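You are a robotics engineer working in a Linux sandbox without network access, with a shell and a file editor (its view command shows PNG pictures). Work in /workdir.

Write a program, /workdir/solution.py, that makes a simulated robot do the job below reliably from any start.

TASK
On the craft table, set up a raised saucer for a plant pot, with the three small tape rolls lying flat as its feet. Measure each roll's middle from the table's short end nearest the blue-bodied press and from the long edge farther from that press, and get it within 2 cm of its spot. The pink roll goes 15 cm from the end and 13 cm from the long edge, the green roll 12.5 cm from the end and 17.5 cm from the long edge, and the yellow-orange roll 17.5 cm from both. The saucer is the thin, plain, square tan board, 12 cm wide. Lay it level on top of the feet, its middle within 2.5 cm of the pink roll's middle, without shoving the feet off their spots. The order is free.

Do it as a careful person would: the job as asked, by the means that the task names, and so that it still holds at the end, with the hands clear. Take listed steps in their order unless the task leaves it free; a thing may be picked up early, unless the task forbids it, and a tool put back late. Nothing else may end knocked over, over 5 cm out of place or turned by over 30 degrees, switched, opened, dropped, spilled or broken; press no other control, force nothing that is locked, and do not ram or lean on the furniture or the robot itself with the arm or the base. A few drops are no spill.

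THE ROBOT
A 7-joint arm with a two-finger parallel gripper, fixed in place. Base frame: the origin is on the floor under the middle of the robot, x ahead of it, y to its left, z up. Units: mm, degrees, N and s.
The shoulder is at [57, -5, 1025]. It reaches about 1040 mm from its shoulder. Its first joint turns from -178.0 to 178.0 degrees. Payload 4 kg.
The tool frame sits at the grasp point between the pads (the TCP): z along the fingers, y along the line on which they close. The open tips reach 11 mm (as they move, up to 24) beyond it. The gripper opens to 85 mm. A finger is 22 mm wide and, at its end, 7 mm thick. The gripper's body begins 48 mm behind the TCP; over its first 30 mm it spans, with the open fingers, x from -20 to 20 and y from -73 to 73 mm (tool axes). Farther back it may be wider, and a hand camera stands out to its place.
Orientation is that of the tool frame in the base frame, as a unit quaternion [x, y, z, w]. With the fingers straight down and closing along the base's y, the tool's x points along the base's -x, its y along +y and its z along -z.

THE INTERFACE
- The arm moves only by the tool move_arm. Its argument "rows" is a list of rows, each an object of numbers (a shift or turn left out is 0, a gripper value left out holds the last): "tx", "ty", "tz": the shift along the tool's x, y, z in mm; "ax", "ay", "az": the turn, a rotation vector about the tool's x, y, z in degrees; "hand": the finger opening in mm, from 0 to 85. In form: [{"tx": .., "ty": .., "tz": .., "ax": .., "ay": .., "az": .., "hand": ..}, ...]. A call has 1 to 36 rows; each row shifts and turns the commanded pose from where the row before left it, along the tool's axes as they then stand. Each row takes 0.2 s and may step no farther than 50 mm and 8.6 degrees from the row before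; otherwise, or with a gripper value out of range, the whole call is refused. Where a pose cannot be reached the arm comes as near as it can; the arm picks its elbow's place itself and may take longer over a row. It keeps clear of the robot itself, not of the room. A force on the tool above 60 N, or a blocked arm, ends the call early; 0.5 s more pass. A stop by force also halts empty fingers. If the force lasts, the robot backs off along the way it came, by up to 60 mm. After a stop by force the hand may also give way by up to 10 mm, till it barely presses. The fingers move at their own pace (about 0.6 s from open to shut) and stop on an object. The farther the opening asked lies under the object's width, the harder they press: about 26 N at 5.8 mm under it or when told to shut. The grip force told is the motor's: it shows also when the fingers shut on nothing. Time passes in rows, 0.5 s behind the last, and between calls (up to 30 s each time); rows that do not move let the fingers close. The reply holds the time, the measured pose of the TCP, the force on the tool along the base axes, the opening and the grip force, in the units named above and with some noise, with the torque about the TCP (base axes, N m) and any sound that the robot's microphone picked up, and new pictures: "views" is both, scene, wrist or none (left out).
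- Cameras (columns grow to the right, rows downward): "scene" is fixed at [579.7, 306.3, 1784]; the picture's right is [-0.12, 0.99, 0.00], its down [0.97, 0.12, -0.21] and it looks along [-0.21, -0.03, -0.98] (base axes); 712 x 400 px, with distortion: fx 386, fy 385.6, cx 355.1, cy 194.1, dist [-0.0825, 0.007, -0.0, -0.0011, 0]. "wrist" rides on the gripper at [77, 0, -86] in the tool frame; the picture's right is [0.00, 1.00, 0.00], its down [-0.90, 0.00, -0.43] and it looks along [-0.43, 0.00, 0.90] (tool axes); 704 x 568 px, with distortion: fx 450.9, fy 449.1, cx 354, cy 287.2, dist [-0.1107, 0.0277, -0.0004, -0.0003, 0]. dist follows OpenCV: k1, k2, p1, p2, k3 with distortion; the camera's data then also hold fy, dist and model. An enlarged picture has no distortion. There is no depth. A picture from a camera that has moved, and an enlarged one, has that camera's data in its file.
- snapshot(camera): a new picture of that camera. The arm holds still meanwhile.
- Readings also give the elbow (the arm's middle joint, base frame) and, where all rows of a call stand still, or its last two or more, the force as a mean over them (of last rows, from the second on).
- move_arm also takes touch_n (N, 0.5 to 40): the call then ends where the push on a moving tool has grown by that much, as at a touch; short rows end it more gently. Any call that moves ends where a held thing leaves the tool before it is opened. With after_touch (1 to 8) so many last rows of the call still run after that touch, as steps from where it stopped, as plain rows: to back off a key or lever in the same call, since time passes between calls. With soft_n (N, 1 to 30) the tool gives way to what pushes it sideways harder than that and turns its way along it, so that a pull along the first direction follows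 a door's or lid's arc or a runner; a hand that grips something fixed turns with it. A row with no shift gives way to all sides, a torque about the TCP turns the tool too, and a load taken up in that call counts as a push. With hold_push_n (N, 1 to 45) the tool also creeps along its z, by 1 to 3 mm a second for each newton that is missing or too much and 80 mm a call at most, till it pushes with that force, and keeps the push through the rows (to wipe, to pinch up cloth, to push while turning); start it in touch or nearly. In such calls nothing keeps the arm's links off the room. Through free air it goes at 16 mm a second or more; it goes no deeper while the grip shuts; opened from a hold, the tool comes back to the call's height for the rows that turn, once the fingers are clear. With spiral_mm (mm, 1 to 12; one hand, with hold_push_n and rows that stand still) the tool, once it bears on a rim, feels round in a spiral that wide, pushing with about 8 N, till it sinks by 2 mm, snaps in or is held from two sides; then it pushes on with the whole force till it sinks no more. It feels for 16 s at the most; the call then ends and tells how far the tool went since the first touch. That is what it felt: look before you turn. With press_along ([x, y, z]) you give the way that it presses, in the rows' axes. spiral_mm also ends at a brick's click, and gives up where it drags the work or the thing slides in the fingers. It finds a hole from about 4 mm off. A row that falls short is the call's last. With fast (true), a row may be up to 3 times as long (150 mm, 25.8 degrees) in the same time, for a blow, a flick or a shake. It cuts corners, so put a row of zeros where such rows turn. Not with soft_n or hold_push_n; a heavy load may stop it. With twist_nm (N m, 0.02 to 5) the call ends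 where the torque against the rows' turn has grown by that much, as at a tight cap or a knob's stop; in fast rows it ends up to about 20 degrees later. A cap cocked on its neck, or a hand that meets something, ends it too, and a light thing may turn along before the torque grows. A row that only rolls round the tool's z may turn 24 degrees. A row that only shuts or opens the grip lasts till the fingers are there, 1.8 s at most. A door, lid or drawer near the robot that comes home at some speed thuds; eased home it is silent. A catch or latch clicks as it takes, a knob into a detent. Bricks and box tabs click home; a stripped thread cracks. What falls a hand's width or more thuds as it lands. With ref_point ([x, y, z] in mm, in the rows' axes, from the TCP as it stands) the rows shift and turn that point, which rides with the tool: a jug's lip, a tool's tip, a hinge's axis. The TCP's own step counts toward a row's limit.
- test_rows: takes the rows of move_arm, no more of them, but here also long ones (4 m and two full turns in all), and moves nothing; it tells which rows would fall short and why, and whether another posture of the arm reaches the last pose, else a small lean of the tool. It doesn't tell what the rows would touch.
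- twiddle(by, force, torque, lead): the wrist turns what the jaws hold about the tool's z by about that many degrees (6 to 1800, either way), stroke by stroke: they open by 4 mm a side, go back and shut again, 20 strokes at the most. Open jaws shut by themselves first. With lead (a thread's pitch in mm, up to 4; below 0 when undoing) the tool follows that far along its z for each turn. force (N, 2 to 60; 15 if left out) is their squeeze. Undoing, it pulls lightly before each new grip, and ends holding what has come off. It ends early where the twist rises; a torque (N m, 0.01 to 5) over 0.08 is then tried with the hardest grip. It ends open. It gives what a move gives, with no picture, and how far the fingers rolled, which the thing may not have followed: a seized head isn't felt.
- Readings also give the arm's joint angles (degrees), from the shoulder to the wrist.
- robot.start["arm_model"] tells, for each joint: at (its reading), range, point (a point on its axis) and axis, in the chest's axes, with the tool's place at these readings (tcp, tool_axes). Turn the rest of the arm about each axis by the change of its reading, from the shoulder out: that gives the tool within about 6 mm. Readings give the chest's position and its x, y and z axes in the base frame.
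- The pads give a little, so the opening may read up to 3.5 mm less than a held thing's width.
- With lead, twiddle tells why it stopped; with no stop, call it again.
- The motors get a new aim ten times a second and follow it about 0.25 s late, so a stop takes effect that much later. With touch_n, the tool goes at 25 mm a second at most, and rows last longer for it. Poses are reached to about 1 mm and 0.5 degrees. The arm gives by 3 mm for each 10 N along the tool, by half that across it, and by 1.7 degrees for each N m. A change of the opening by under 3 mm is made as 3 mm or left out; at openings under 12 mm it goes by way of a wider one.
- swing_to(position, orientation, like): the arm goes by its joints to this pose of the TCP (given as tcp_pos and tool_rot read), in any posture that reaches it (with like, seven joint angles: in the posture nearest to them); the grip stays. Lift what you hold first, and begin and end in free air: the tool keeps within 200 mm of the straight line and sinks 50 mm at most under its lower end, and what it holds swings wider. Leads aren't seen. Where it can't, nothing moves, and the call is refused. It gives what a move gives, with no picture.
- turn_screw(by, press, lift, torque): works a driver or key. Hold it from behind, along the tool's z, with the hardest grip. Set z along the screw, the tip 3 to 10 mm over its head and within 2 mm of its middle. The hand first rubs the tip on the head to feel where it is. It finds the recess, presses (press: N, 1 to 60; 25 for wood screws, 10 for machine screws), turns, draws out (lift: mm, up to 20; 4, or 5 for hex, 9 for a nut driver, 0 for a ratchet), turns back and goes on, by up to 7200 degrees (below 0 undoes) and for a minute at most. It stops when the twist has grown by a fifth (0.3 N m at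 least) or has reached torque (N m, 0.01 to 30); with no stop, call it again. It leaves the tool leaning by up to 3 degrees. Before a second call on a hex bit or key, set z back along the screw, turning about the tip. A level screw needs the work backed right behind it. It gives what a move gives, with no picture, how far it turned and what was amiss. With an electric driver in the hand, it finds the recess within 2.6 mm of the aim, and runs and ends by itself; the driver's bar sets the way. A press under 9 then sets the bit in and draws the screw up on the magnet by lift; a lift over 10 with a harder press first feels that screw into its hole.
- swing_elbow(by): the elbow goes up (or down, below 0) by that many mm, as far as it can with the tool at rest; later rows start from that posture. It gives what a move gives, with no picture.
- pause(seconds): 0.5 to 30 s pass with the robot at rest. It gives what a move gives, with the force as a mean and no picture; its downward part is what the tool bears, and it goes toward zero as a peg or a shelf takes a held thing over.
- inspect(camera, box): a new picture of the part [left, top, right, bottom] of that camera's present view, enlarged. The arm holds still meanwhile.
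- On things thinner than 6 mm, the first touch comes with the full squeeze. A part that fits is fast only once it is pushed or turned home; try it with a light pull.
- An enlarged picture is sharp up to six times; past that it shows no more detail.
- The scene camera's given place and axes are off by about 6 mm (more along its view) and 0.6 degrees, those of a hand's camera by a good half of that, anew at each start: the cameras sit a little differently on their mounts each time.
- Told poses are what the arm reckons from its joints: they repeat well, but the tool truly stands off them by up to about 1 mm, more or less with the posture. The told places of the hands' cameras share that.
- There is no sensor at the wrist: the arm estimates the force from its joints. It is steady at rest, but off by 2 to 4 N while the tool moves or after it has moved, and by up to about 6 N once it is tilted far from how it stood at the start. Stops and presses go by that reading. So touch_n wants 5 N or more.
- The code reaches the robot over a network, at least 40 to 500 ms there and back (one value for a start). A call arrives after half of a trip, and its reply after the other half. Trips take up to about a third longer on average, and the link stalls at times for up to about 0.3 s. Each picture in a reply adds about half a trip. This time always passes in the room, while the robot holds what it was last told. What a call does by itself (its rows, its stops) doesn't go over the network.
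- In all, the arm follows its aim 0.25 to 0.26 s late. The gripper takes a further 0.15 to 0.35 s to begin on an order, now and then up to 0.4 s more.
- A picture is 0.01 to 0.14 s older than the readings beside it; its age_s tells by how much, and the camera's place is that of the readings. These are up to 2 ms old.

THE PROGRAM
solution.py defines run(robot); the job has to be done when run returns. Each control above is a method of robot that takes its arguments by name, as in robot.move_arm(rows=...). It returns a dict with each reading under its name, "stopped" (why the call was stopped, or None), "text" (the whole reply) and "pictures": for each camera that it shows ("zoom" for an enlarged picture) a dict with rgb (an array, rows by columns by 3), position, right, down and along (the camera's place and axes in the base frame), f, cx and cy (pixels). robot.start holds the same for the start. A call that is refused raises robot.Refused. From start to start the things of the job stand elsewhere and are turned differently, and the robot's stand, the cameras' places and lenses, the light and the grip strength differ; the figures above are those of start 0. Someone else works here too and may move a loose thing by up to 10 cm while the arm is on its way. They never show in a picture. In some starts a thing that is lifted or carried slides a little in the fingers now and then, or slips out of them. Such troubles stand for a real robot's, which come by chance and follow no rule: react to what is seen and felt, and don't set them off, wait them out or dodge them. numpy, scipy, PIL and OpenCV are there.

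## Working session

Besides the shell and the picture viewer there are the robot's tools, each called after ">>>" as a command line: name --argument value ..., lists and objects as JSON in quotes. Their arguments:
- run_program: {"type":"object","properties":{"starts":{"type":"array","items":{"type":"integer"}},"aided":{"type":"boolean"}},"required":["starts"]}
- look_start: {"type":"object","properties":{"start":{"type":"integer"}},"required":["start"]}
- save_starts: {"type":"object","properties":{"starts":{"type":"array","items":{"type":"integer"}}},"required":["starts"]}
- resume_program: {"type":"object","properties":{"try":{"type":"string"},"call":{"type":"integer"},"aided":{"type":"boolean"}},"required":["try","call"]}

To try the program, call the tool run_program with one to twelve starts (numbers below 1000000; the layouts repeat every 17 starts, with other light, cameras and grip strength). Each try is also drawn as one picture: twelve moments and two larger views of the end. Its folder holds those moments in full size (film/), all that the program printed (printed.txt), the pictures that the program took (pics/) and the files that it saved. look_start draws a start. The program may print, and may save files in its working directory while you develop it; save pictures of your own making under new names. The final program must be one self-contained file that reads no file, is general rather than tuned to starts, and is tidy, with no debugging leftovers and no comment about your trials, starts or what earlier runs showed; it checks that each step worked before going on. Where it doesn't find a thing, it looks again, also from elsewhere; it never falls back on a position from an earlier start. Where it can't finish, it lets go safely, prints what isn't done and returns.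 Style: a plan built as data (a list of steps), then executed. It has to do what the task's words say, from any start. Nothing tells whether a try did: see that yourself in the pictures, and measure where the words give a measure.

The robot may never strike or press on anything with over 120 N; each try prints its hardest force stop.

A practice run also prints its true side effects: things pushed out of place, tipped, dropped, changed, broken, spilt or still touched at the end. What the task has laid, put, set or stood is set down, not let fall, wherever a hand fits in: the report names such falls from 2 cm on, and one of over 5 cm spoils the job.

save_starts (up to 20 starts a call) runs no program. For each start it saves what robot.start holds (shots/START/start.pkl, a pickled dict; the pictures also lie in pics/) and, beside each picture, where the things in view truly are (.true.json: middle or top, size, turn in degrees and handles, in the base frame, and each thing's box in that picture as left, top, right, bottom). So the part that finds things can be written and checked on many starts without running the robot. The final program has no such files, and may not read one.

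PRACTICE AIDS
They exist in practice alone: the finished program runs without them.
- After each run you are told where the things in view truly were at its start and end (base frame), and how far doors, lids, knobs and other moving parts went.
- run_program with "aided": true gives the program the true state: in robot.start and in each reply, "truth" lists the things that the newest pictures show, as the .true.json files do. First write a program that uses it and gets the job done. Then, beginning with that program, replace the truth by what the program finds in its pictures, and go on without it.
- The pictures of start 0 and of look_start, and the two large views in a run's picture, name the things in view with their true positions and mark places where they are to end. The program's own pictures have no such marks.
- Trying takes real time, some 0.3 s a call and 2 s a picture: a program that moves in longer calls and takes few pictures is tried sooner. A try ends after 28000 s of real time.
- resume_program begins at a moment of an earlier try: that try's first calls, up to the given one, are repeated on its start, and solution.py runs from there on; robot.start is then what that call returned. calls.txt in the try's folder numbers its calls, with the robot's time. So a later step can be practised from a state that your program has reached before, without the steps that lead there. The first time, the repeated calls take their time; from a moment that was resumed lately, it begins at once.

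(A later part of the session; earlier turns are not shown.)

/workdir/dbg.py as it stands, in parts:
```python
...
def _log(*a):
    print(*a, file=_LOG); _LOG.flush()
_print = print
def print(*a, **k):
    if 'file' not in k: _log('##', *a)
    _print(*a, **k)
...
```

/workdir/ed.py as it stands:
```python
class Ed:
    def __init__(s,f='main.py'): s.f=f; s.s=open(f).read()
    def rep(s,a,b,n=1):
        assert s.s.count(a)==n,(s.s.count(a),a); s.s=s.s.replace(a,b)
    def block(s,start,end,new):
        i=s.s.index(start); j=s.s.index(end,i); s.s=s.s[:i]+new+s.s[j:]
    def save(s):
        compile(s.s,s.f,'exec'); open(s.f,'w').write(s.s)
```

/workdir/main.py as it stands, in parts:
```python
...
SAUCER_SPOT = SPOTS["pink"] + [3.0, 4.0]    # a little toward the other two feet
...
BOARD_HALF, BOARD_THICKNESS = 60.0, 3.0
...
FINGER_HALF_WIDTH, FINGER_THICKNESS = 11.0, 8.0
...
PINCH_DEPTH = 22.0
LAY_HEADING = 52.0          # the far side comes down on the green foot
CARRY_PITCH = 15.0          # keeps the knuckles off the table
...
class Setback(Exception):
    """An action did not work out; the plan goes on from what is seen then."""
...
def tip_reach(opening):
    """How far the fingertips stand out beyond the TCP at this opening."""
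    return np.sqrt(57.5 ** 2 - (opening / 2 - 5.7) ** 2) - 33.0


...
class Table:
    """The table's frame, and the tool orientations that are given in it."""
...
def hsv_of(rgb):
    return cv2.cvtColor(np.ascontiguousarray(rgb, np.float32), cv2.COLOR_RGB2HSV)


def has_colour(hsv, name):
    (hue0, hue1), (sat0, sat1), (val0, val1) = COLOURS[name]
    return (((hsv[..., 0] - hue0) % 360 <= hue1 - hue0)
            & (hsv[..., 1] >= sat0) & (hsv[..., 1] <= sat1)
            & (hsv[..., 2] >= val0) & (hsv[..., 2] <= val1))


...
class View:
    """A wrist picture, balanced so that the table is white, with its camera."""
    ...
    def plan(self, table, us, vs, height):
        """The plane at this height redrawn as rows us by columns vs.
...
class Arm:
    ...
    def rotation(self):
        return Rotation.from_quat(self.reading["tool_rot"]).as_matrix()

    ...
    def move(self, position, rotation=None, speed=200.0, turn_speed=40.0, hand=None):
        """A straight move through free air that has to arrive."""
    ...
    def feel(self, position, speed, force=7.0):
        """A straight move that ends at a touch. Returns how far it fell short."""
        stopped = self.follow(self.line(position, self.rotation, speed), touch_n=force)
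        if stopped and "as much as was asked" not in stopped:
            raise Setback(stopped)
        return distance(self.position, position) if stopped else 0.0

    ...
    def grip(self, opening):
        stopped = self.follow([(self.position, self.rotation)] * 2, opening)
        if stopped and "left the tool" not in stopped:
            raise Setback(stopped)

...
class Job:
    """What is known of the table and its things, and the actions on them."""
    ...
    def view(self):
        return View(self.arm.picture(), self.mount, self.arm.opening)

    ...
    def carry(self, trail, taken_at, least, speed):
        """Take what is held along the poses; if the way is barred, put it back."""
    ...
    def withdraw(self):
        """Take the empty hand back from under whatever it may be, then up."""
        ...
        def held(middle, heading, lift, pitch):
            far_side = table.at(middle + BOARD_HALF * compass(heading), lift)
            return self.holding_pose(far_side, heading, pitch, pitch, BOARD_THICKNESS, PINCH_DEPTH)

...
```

```bash
cd /workdir && tail -3 runs/011_start12/log.txt | cut -c1-200; tail -1 runs/011_start12/printed.txt; cat > e24.py <<'E'
from ed import Ed
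e=Ed()
e.block('    def carry(','    def withdraw(','''    def carry(self, trail, taken_at, least, speed, check=None):
        """Take what is held along the poses; if the way is barred or the check fails, put it back."""
        for done, pose in enumerate(trail):
            try:
                self.arm.move(*pose, speed=speed, turn_speed=25)
                if self.arm.opening < least:
                    raise Setback("the held thing is gone")
                if check:
                    check()
            except Setback:
                if self.arm.opening >= least and taken_at is not None:
                    for passed in trail[:done][::-1]:
                        self.arm.move(*passed, speed=speed, turn_speed=25)
                    self.arm.feel(taken_at, speed=20)
                raise

''')
e.rep('''def find_clutter(''','''def pinch_depth(view, position, rotation):
    """How deep the board lies between the pads, from the tan strip that shows in their gap."""
    x, y, z = rotation.T
    gap = Table(position + FINGER_HALF_WIDTH * x + tip_reach(BOARD_THICKNESS) * z, -z, y)
    image, _ = view.plan(gap, np.arange(0.0, 30.0, 0.5), np.arange(-3.0, 3.0, 0.5), 0.0)
    return 0.5 * has_colour(hsv_of(image), "board's edge").any(1).sum()


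def find_clutter(''')
e.rep('''           "press": ((190''','''           "board's edge": ((15, 55), (0.30, 1.00), (0.20, 2.0)),
           "press": ((190''')
e.save()
E
python3 e24.py && cat > probe2.py <<'E'

# ---- development probe: shallow pinches, with droop, opening and seen depth
_DEPTHS = [22, 15, 12, 9, 6, 3]
_carry = Job.carry
def _say(j, tag):
    r = j.arm.robot.snapshot(camera='wrist'); v = View(r['pictures']['wrist'], j.mount, j.arm.opening)
    b = [t for t in r.get('truth', []) if 'spine' in t['name']]
    _print('PROBE', tag, 'w', j.arm.opening, 'seen', pinch_depth(v, j.arm.position, j.arm.rotation),
           b and (((np.array(b[0]['centre']) - j.arm.position) @ j.arm.rotation).round(0).tolist(), b[0]['tilt'], round(b[0]['foot_top_z'][0] - 760)))
def _inj(self, trail, taken_at, least, speed, check=None):
    if least > 5: return _carry(self, trail, taken_at, least, speed)
    arm, level = self.arm, trail[0][1]
    for d in _DEPTHS:
        back = PINCH_DEPTH - d
        if back:
            arm.holding = False; arm.grip(14); arm.move(taken_at - back * level[:, 2], level, speed=30); arm.grip(0)
        _say(self, f'd={d} pinch')
        way = [(p - back * r[:, 2], r) for p, r in trail[:3]]
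        for p in way: arm.move(*p, speed=100, turn_speed=25)
        _say(self, f'd={d} carried')
        if arm.opening < 1.5: break
        for p in way[-2::-1]: arm.move(*p, speed=100, turn_speed=25)
        arm.feel(taken_at - back * level[:, 2], speed=20)
    raise SystemExit
Job.carry = _inj
_run2 = run
def run(robot):
    try: _run2(robot)
    except SystemExit: pass
E
cat main.py dbg.py probe2.py > solution.py
```

```text
  mv t 206.1 [177.4  87.7 200.8] w 85.3 F [0.  1.4 0.7] [66, 26, -4, 90, 2, 54, -1] n=1 err=0.6  
  look [157.3 130.2] 300.0 {'board': [147.9, 137.7]} (np.float64(18.0), np.float64(-38.1), array([-0.1, -0.2]))
## The saucer lies level on its three feet.
corner [ 56.1 550.8 759.6] feet {'green': [123.0, 176.0], 'yellow': [173.0, 176.0], 'pink': [150.0, 131.0]} board (array([147.9, 137.7]), np.float64(18.0), array([-0.1, -0.2]))
```

>>> run_program --starts '[201,202,208,216]' --aided true

```text
start 201: the program ran to its end; ended at 286 s after 172 calls; force stops 0; side effects: none; picture: runs/019_start201/film.png
truly, at the start (base frame, mm): roll of washi tape middle [416.0, 340.0, 767.0], turned 44.0 degrees; craft table top [976.0, 304.0, 760.0], turned -45.0 degrees; roll of washi tape middle [561.0, 281.0, 767.0], turned -44.0 degrees; roll of washi tape middle [514.0, 562.0, 767.0], turned -45.0 degrees; spine board middle [807.0, 121.0, 761.0], turned -127.0 degrees; pulp coaster middle [686.0, 474.0, 761.0], turned -45.0 degrees
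truly, at the end (base frame, mm): roll of washi tape middle [256.0, 608.0, 767.0], turned 43.0 degrees; craft table top [976.0, 304.0, 760.0], turned -45.0 degrees; roll of washi tape middle [271.0, 658.0, 767.0], turned -44.0 degrees; roll of washi tape middle [306.0, 623.0, 767.0], turned 10.0 degrees; spine board middle [649.0, 78.0, 761.0], turned -135.0 degrees; invitation box middle [834.0, 368.0, 766.0], turned -46.0 degrees; invitation box middle [944.0, 237.0, 766.0], turned -48.0 degrees; pulp coaster middle [686.0, 474.0, 761.0], turned -45.0 degrees; glue stick middle [1046.0, 99.0, 808.0], turned -45.0 degrees; craft sponge middle [891.0, 481.0, 776.0]; pulp coaster middle [778.0, 552.0, 761.0], turned -49.0 degrees
truly, parts that move: foil press die slides from 0 (shut) to 34 (open) mm: -0 at the start, -0 to -0 on the way, -0 at the end; wax melter tap lever turns from 0 (shut) to 22 (open) degrees: -0 at the start, -0 to -0 on the way, -0 at the end
measure the table
find the board
set the green foot
set the yellow foot
  setback: the yellow roll is no longer under the hand
set the yellow foot
set the pink foot
slide the board near the edge
slide the board over the edge
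lay the board on the feet
PROBE d=22 pinch w 2.9 seen 25.0 ([1.0, -0.0, 62.0], 0, 0)
PROBE d=22 carried w 2.9 seen 26.0 ([1.0, 0.0, 61.0], 15, 25)
PROBE d=15 pinch w 2.9 seen 18.0 ([1.0, 0.0, 68.0], 0, 0)
PROBE d=15 carried w 2.9 seen 21.0 ([1.0, 0.0, 68.0], 15, 24)
PROBE d=12 pinch w 2.9 seen 15.0 ([2.0, -0.0, 72.0], 0, 0)
PROBE d=12 carried w 2.9 seen 16.5 ([2.0, -0.0, 71.0], 15, 25)
PROBE d=9 pinch w 2.9 seen 12.0 ([2.0, -0.0, 75.0], 0, 0)
PROBE d=9 carried w 2.9 seen 14.5 ([1.0, 1.0, 76.0], 15, 24)
PROBE d=6 pinch w 2.9 seen 8.5 ([3.0, 0.0, 79.0], 0, 0)
PROBE d=6 carried w 2.9 seen 11.0 ([3.0, -0.0, 79.0], 16, 24)
PROBE d=3 pinch w 0.0 seen 4.5 ([3.0, -0.0, 86.0], 0, 0)
PROBE d=3 carried w 0.0 seen 0.0 ([-14.0, -74.0, -38.0], 0, 0)

start 202: the program ran to its end; ended at 228 s after 168 calls; force stops 0; side effects: none; picture: runs/019_start202/film.png
truly, at the start (base frame, mm): roll of washi tape middle [429.0, 274.0, 767.0], turned -134.0 degrees; roll of washi tape middle [537.0, 414.0, 767.0], turned 137.0 degrees; roll of washi tape middle [491.0, 199.0, 767.0], turned 38.0 degrees; spine board middle [674.0, 21.0, 761.0], turned 13.0 degrees
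truly, at the end (base frame, mm): roll of washi tape middle [291.0, 503.0, 767.0], turned -134.0 degrees; roll of washi tape middle [304.0, 553.0, 767.0], turned 137.0 degrees; roll of washi tape middle [339.0, 518.0, 767.0], turned 86.0 degrees; spine board middle [616.0, 37.0, 761.0], turned 45.0 degrees; pulp coaster middle [721.0, 368.0, 761.0], turned -45.0 degrees; invitation box middle [870.0, 262.0, 766.0], turned -46.0 degrees; invitation box middle [979.0, 131.0, 766.0], turned -48.0 degrees; pulp coaster middle [813.0, 445.0, 761.0], turned -49.0 degrees; pocket journal middle [643.0, 516.0, 767.0], turned -43.0 degrees; craft sponge middle [926.0, 375.0, 776.0]
measure the table
find the board
set the green foot
set the yellow foot
  setback: the yellow roll is no longer under the hand
set the yellow foot
set the pink foot
slide the board near the edge
slide the board over the edge
lay the board on the feet
PROBE d=22 pinch w 2.9 seen 22.5 ([-1.0, 0.0, 63.0], 0, 0)
PROBE d=22 carried w 2.9 seen 23.0 ([-1.0, -1.0, 63.0], 15, 24)
PROBE d=15 pinch w 2.9 seen 15.0 ([-1.0, 0.0, 70.0], 0, 0)
PROBE d=15 carried w 2.9 seen 16.0 ([-2.0, -1.0, 70.0], 15, 25)
PROBE d=12 pinch w 2.9 seen 10.5 ([-2.0, -0.0, 74.0], 0, 0)
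PROBE d=12 carried w 2.9 seen 11.5 ([-1.0, 0.0, 75.0], 15, 23)
PROBE d=9 pinch w 3.2 seen 7.5 ([-1.0, 2.0, 77.0], 2, -1)
PROBE d=9 carried w 2.9 seen 8.5 ([-1.0, 1.0, 78.0], 14, 24)
PROBE d=6 pinch w 2.9 seen 6.5 ([-2.0, -0.0, 79.0], 0, 0)
PROBE d=6 carried w 2.9 seen 8.0 ([-2.0, -0.0, 79.0], 15, 24)
PROBE d=3 pinch w 0.0 seen 3.5 ([-3.0, -1.0, 85.0], 0, 0)
PROBE d=3 carried w 0.0 seen 0.0 ([-17.0, -75.0, -41.0], 0, 0)

start 208: the program ran to its end; ended at 220 s after 146 calls; force stops 0; side effects: none; picture: runs/019_start208/film.png
truly, at the start (base frame, mm): roll of washi tape middle [424.0, 327.0, 767.0], turned 43.0 degrees; craft table top [976.0, 163.0, 760.0], turned -45.0 degrees; roll of washi tape middle [536.0, 298.0, 767.0], turned 40.0 degrees; roll of washi tape middle [417.0, 445.0, 767.0], turned -135.0 degrees; spine board middle [705.0, 128.0, 761.0], turned 48.0 degrees; pocket journal middle [509.0, 566.0, 767.0], turned -48.0 degrees; pocket journal middle [424.0, 665.0, 767.0], turned -41.0 degrees
truly, at the end (base frame, mm): roll of washi tape middle [258.0, 468.0, 767.0], turned 42.0 degrees; craft table top [976.0, 163.0, 760.0], turned -45.0 degrees; roll of washi tape middle [271.0, 516.0, 767.0], turned 37.0 degrees; roll of washi tape middle [305.0, 480.0, 767.0], turned -71.0 degrees; spine board middle [588.0, 12.0, 761.0], turned 44.0 degrees; pulp coaster middle [686.0, 332.0, 761.0], turned -45.0 degrees; invitation box middle [834.0, 226.0, 766.0], turned -46.0 degrees; invitation box middle [944.0, 95.0, 766.0], turned -48.0 degrees; pulp coaster middle [778.0, 410.0, 761.0], turned -49.0 degrees; pocket journal middle [608.0, 481.0, 767.0], turned -43.0 degrees; craft sponge middle [891.0,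 339.0, 776.0]
measure the table
find the board
set the green foot
  setback: the green roll is no longer under the hand
set the green foot
set the yellow foot
set the pink foot
slide the board near the edge
slide the board over the edge
lay the board on the feet
PROBE d=22 pinch w 2.9 seen 25.0 ([2.0, 0.0, 63.0], 0, 0)
PROBE d=22 carried w 2.9 seen 26.0 ([1.0, -0.0, 63.0], 15, 24)
PROBE d=15 pinch w 2.9 seen 11.0 ([-0.0, -1.0, 77.0], 1, 0)
PROBE d=15 carried w 2.9 seen 9.5 ([-1.0, -1.0, 79.0], 16, 19)
PROBE d=12 pinch w 2.9 seen 7.0 ([1.0, -0.0, 82.0], 0, 0)
PROBE d=12 carried w 2.9 seen 7.0 ([1.0, -2.0, 82.0], 16, 19)
PROBE d=9 pinch w 0.0 seen 6.0 ([1.0, -1.0, 89.0], 0, 0)
PROBE d=9 carried w 0.0 seen 0.0 ([-20.0, -73.0, -37.0], 0, 0)

start 216: the program ran to its end; ended at 239 s after 163 calls; force stops 0; side effects: none; picture: runs/019_start216/film.png
truly, at the start (base frame, mm): roll of washi tape middle [530.0, 248.0, 767.0], turned -45.0 degrees; craft table top [976.0, 234.0, 760.0], turned -45.0 degrees; roll of washi tape middle [431.0, 429.0, 767.0], turned 38.0 degrees; roll of washi tape middle [244.0, 391.0, 767.0], turned 50.0 degrees; spine board middle [727.0, 37.0, 761.0], turned 42.0 degrees; pocket journal middle [424.0, 736.0, 767.0], turned -41.0 degrees; pocket journal middle [509.0, 637.0, 767.0], turned -48.0 degrees
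truly, at the end (base frame, mm): roll of washi tape middle [256.0, 539.0, 767.0], turned -45.0 degrees; craft table top [976.0, 234.0, 760.0], turned -45.0 degrees; roll of washi tape middle [269.0, 588.0, 767.0], turned 37.0 degrees; roll of washi tape middle [304.0, 551.0, 767.0], turned 98.0 degrees; spine board middle [614.0, 34.0, 761.0], turned 45.0 degrees; invitation box middle [834.0, 297.0, 766.0], turned -46.0 degrees; invitation box middle [944.0, 167.0, 766.0], turned -48.0 degrees; pulp coaster middle [686.0, 403.0, 761.0], turned -45.0 degrees
measure the table
find the board
set the green foot
set the yellow foot
set the pink foot
slide the board near the edge
slide the board over the edge
lay the board on the feet
PROBE d=22 pinch w 2.8 seen 23.0 ([-1.0, -0.0, 63.0], 0, 0)
PROBE d=22 carried w 2.8 seen 23.5 ([-1.0, -0.0, 62.0], 15, 25)
PROBE d=15 pinch w 2.8 seen 17.0 ([-1.0, 0.0, 69.0], 0, 0)
PROBE d=15 carried w 2.8 seen 17.0 ([0.0, 1.0, 68.0], 15, 23)
PROBE d=12 pinch w 2.8 seen 15.0 ([0.0, 0.0, 71.0], 0, 0)
PROBE d=12 carried w 2.8 seen 15.0 ([-0.0, -0.0, 71.0], 15, 24)
PROBE d=9 pinch w 2.8 seen 11.0 ([1.0, 1.0, 75.0], 0, 0)
PROBE d=9 carried w 2.8 seen 12.0 ([-0.0, 0.0, 75.0], 15, 24)
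PROBE d=6 pinch w 2.8 seen 8.5 ([1.0, 0.0, 78.0], 0, 0)
PROBE d=6 carried w 2.8 seen 9.0 ([1.0, -0.0, 78.0], 15, 24)
PROBE d=3 pinch w 2.8 seen 6.5 ([2.0, 0.0, 81.0], 0, 0)
PROBE d=3 carried w 2.8 seen 7.5 ([2.0, -0.0, 81.0], 16, 23)
```

```bash
cd /workdir && cat > e25.py <<'E'
from ed import Ed
e=Ed()
e.rep('''                 held(SAUCER_SPOT, LAY_HEADING, lift + 7, CARRY_PITCH)]''','''                 *(held(SAUCER_SPOT + [short, 0], LAY_HEADING, lift + 7, CARRY_PITCH) for short in (130, 65, 0))]''')
e.rep('''self.carry(trail, pinch, least=1.5, speed=100)''','''self.carry(trail, pinch, least=1.5, speed=100, check=self.check_pinch)''')
e.rep('''    def release_board(self):''','''    def check_pinch(self):
        """A board that has slid to the fingertips droops and would shove the feet."""
        if pinch_depth(self.view(), self.arm.position, self.arm.rotation) < LEAST_PINCH_DEPTH:
            raise Setback("the board has slid in the fingers")

    def release_board(self):''')
e.rep('''PINCH_DEPTH = 22.0
''','''PINCH_DEPTH, LEAST_PINCH_DEPTH = 22.0, 10.0
''')
e.save()
E
python3 e25.py && cat >> dbg.py <<'E'
_pd = pinch_depth
def pinch_depth(*a):
    d = _pd(*a); _log('  depth', d); return d
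E
cat > inj2.py <<'E'

# ---- development fault injection: a shallow grip that is noticed only late
_carry = Job.carry
_done = []
def _inj(self, trail, taken_at, least, speed, check=None):
    if least < 5 and not _done:
        _done.append(1)
        arm, level = self.arm, trail[0][1]
        arm.holding = False; arm.grip(14); arm.move(taken_at - 16 * level[:, 2], level, speed=30); arm.grip(0); arm.holding = True
        n = [0]; late = 4 + int(abs(self.mount[0]) * 1000) % 3
        def late_check():
            n[0] += 1
            if n[0] >= late: check()
        print('INJECTED shallow grip, checked from waypoint', late)
        return _carry(self, trail, taken_at - 16 * level[:, 2], least, speed, late_check)
    _carry(self, trail, taken_at, least, speed, check)
Job.carry = _inj
E
cat main.py dbg.py inj2.py > solution.py
```

```text
(no output)
```

>>> run_program --starts '[213,205,224,225,226]'

```text
start 213: the program ran to its end; ended at 257 s after 136 calls; force stops 0; side effects: none; picture: runs/020_start213/film.png
truly, at the start (base frame, mm): roll of washi tape middle [786.0, 205.0, 767.0], turned 46.0 degrees; craft table top [1046.0, 234.0, 760.0], turned -45.0 degrees; roll of washi tape middle [531.0, 299.0, 767.0], turned 135.0 degrees; roll of washi tape middle [643.0, 408.0, 767.0], turned -134.0 degrees; spine board middle [635.0, 143.0, 761.0], turned -111.0 degrees; pulp coaster middle [756.0, 403.0, 761.0], turned -45.0 degrees
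truly, at the end (base frame, mm): craft table top [1046.0, 234.0, 760.0], turned -45.0 degrees; roll of washi tape middle [375.0, 552.0, 767.0], turned -79.0 degrees; spine board middle [329.0, 556.0, 776.0], turned -82.0 degrees; pocket journal middle [580.0, 637.0, 767.0], turned -48.0 degrees; pocket journal middle [495.0, 736.0, 767.0], turned -41.0 degrees; pocket journal middle [679.0, 552.0, 767.0], turned -43.0 degrees
truly, parts that move: wax melter tap lever turns from 0 (shut) to 22 (open) degrees: -0 at the start, -0 to -0 on the way, -0 at the end
measure the table
find the board
set the green foot
set the yellow foot
set the pink foot
  setback: stopped in row 13: the held thing left the tool; the commanded pose is now the measured one
set the pink foot
slide the board near the edge
slide the board over the edge
lay the board on the feet
INJECTED shallow grip, checked from waypoint 6
The saucer lies level on its three feet.
corner [127.2 552.6 759.2] feet {'green': [125.0, 177.0], 'yellow': [175.0, 177.0], 'pink': [150.0, 131.0]} board (array([139. , 146.3]), np.float64(17.7), array([ 0.4, -0. ]))

start 205: the program ran to its end; ended at 302 s after 185 calls; force stops 0; side effects: none; picture: runs/020_start205/film.png
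truly, at the start (base frame, mm): roll of washi tape middle [636.0, 328.0, 767.0], turned 41.0 degrees; craft table top [976.0, 234.0, 760.0], turned -45.0 degrees; roll of washi tape middle [389.0, 280.0, 767.0], turned 42.0 degrees; roll of washi tape middle [491.0, 476.0, 767.0], turned 135.0 degrees; spine board middle [672.0, 183.0, 761.0], turned -104.0 degrees; pulp coaster middle [686.0, 403.0, 761.0], turned -45.0 degrees; pocket journal middle [608.0, 552.0, 767.0], turned -43.0 degrees; pocket journal middle [509.0, 637.0, 767.0], turned -48.0 degrees; pulp coaster middle [778.0, 481.0, 761.0], turned -49.0 degrees; pocket journal middle [424.0, 736.0, 767.0], turned -41.0 degrees
truly, at the end (base frame, mm): craft table top [976.0, 234.0, 760.0], turned -45.0 degrees; roll of washi tape middle [268.0, 589.0, 767.0], turned 42.0 degrees; roll of washi tape middle [305.0, 552.0, 767.0], turned 175.0 degrees; spine board middle [260.0, 541.0, 776.0], turned -82.0 degrees; pocket journal middle [509.0, 637.0, 767.0], turned -48.0 degrees; pocket journal middle [424.0, 736.0, 767.0], turned -41.0 degrees; pocket journal middle [608.0, 552.0, 767.0], turned -43.0 degrees
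truly, parts that move: foil press die slides from 0 (shut) to 34 (open) mm: -0 at the start, -0 to -0 on the way, -0 at the end; craft spray bottle trigger turns from 0 (shut) to 20 (open) degrees: -0 at the start, -0 to -0 on the way, -0 at the end; wax melter tap lever turns from 0 (shut) to 22 (open) degrees: -0 at the start, -0 to -0 on the way, -0 at the end
measure the table
find the board
set the green foot
set the yellow foot
set the pink foot
  setback: stopped in row 18: the held thing left the tool; the commanded pose is now the measured one
set the pink foot
slide the board near the edge
slide the board over the edge
lay the board on the feet
INJECTED shallow grip, checked from waypoint 6
  setback: stopped in row 19: the held thing left the tool; the commanded pose is now the measured one
find the board
slide the board near the edge
slide the board over the edge
lay the board on the feet
The saucer lies level on its three feet.
corner [ 56.9 552.3 759.6] feet {'green': [123.0, 175.0], 'yellow': [175.0, 176.0], 'pink': [149.0, 132.0]} board (array([150.7, 136.1]), np.float64(17.2), array([-0.2,  0. ]))

start 224: the program ran to its end; ended at 266 s after 153 calls; force stops 0; side effects: none; picture: runs/020_start224/film.png
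truly, at the start (base frame, mm): roll of washi tape middle [530.0, 248.0, 767.0], turned -45.0 degrees; craft table top [976.0, 234.0, 760.0], turned -45.0 degrees; roll of washi tape middle [645.0, 227.0, 767.0], turned 36.0 degrees; roll of washi tape middle [444.0, 406.0, 767.0], turned 49.0 degrees; spine board middle [689.0, 34.0, 761.0], turned 167.0 degrees
truly, at the end (base frame, mm): craft table top [976.0, 234.0, 760.0], turned -45.0 degrees; roll of washi tape middle [269.0, 589.0, 767.0], turned 36.0 degrees; roll of washi tape middle [303.0, 553.0, 767.0], turned 105.0 degrees; spine board middle [259.0, 540.0, 776.0], turned -173.0 degrees; pocket journal middle [509.0, 637.0, 767.0], turned -48.0 degrees; pocket journal middle [424.0, 736.0, 767.0], turned -41.0 degrees; pocket journal middle [608.0, 552.0, 767.0], turned -43.0 degrees
measure the table
find the board
set the green foot
set the yellow foot
set the pink foot
slide the board near the edge
slide the board over the edge
lay the board on the feet
INJECTED shallow grip, checked from waypoint 5
  setback: the board has slid in the fingers
find the board
lay the board on the feet
The saucer lies level on its three feet.
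corner [ 56.2 551.5 759.5] feet {'green': [124.0, 177.0], 'yellow': [173.0, 176.0], 'pink': [150.0, 131.0]} board (array([150.9, 135.3]), np.float64(17.5), array([-0.1, -0.1]))

start 225: the program ran to its end; ended at 305 s after 166 calls; force stops 0; side effects: none; picture: runs/020_start225/film.png
truly, at the start (base frame, mm): roll of washi tape middle [423.0, 328.0, 767.0], turned 43.0 degrees; craft table top [976.0, 163.0, 760.0], turned -45.0 degrees; roll of washi tape middle [536.0, 299.0, 767.0], turned 40.0 degrees; roll of washi tape middle [417.0, 446.0, 767.0], turned -135.0 degrees; spine board middle [705.0, 128.0, 761.0], turned 48.0 degrees; pulp coaster middle [686.0, 333.0, 761.0], turned -45.0 degrees; pocket journal middle [608.0, 481.0, 767.0], turned -43.0 degrees
truly, at the end (base frame, mm): roll of washi tape middle [270.0, 517.0, 767.0], turned 39.0 degrees; roll of washi tape middle [304.0, 482.0, 767.0], turned -79.0 degrees; spine board middle [258.0, 467.0, 776.0], turned 97.0 degrees; pocket journal middle [424.0, 665.0, 767.0], turned -41.0 degrees; pocket journal middle [509.0, 566.0, 767.0], turned -48.0 degrees; pocket journal middle [608.0, 481.0, 767.0], turned -43.0 degrees
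measure the table
find the board
set the green foot
set the yellow foot
set the pink foot
slide the board near the edge
slide the board over the edge
lay the board on the feet
INJECTED shallow grip, checked from waypoint 4
  setback: stopped in row 7: the held thing left the tool; the commanded pose is now the measured one
find the board
slide the board near the edge
slide the board over the edge
lay the board on the feet
The saucer lies level on its three feet.
corner [ 56.2 480.5 759.4] feet {'green': [125.0, 176.0], 'yellow': [174.0, 176.0], 'pink': [150.0, 130.0]} board (array([152.2, 132.7]), np.float64(17.7), array([-0.3,  0.4]))

start 226: the program ran to its end; ended at 194 s after 118 calls; force stops 0; side effects: none; picture: runs/020_start226/film.png
truly, at the start (base frame, mm): roll of washi tape middle [684.0, 228.0, 767.0], turned 137.0 degrees; craft table top [940.0, 269.0, 760.0], turned -45.0 degrees; roll of washi tape middle [416.0, 325.0, 767.0], turned -46.0 degrees; roll of washi tape middle [312.0, 484.0, 767.0], turned -138.0 degrees; spine board middle [719.0, 32.0, 761.0], turned 20.0 degrees
truly, at the end (base frame, mm): craft table top [940.0, 269.0, 760.0], turned -45.0 degrees; roll of washi tape middle [270.0, 587.0, 767.0], turned -83.0 degrees; spine board middle [223.0, 591.0, 776.0], turned 97.0 degrees; pocket journal middle [473.0, 672.0, 767.0], turned -48.0 degrees; pocket journal middle [389.0, 771.0, 767.0], turned -41.0 degrees; pocket journal middle [573.0, 587.0, 767.0], turned -43.0 degrees
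truly, parts that move: wax melter tap lever turns from 0 (shut) to 22 (open) degrees: -0 at the start, -0 to -0 on the way, -0 at the end
measure the table
find the board
set the green foot
set the yellow foot
set the pink foot
slide the board near the edge
slide the board over the edge
lay the board on the feet
INJECTED shallow grip, checked from waypoint 6
The saucer lies level on its three feet.
corner [ 22.6 587.1 759.7] feet {'green': [125.0, 176.0], 'yellow': [176.0, 176.0], 'pink': [151.0, 131.0]} board (array([139.7, 145.2]), np.float64(17.0), array([ 0.2, -0.1]))
```

```bash
cd /workdir && grep depth runs/020_start*/log.txt | head -80; ls runs | tail -20; wc -l main.py
```

```text
runs/020_start205/log.txt:  depth 7.5
runs/020_start205/log.txt:  depth 24.5
runs/020_start205/log.txt:  depth 25.0
runs/020_start205/log.txt:  depth 26.0
runs/020_start205/log.txt:  depth 27.5
runs/020_start205/log.txt:  depth 23.0
runs/020_start205/log.txt:  depth 23.5
runs/020_start213/log.txt:  depth 10.0
runs/020_start224/log.txt:  depth 7.0
runs/020_start224/log.txt:  depth 21.0
runs/020_start224/log.txt:  depth 22.5
runs/020_start224/log.txt:  depth 23.0
runs/020_start224/log.txt:  depth 23.0
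runs/020_start224/log.txt:  depth 22.5
runs/020_start224/log.txt:  depth 23.5
runs/020_start225/log.txt:  depth 25.5
runs/020_start225/log.txt:  depth 25.0
runs/020_start225/log.txt:  depth 26.0
runs/020_start225/log.txt:  depth 27.0
runs/020_start225/log.txt:  depth 26.0
runs/020_start225/log.txt:  depth 26.5
runs/020_start226/log.txt:  depth 12.0
018_start213
018_start214
018_start215
018_start216
018_start217
018_start218
018_start219
018_start220
018_start221
018_start222
018_start223
019_start201
019_start202
019_start208
019_start216
020_start205
020_start213
020_start224
020_start225
020_start226
1017 main.py
```

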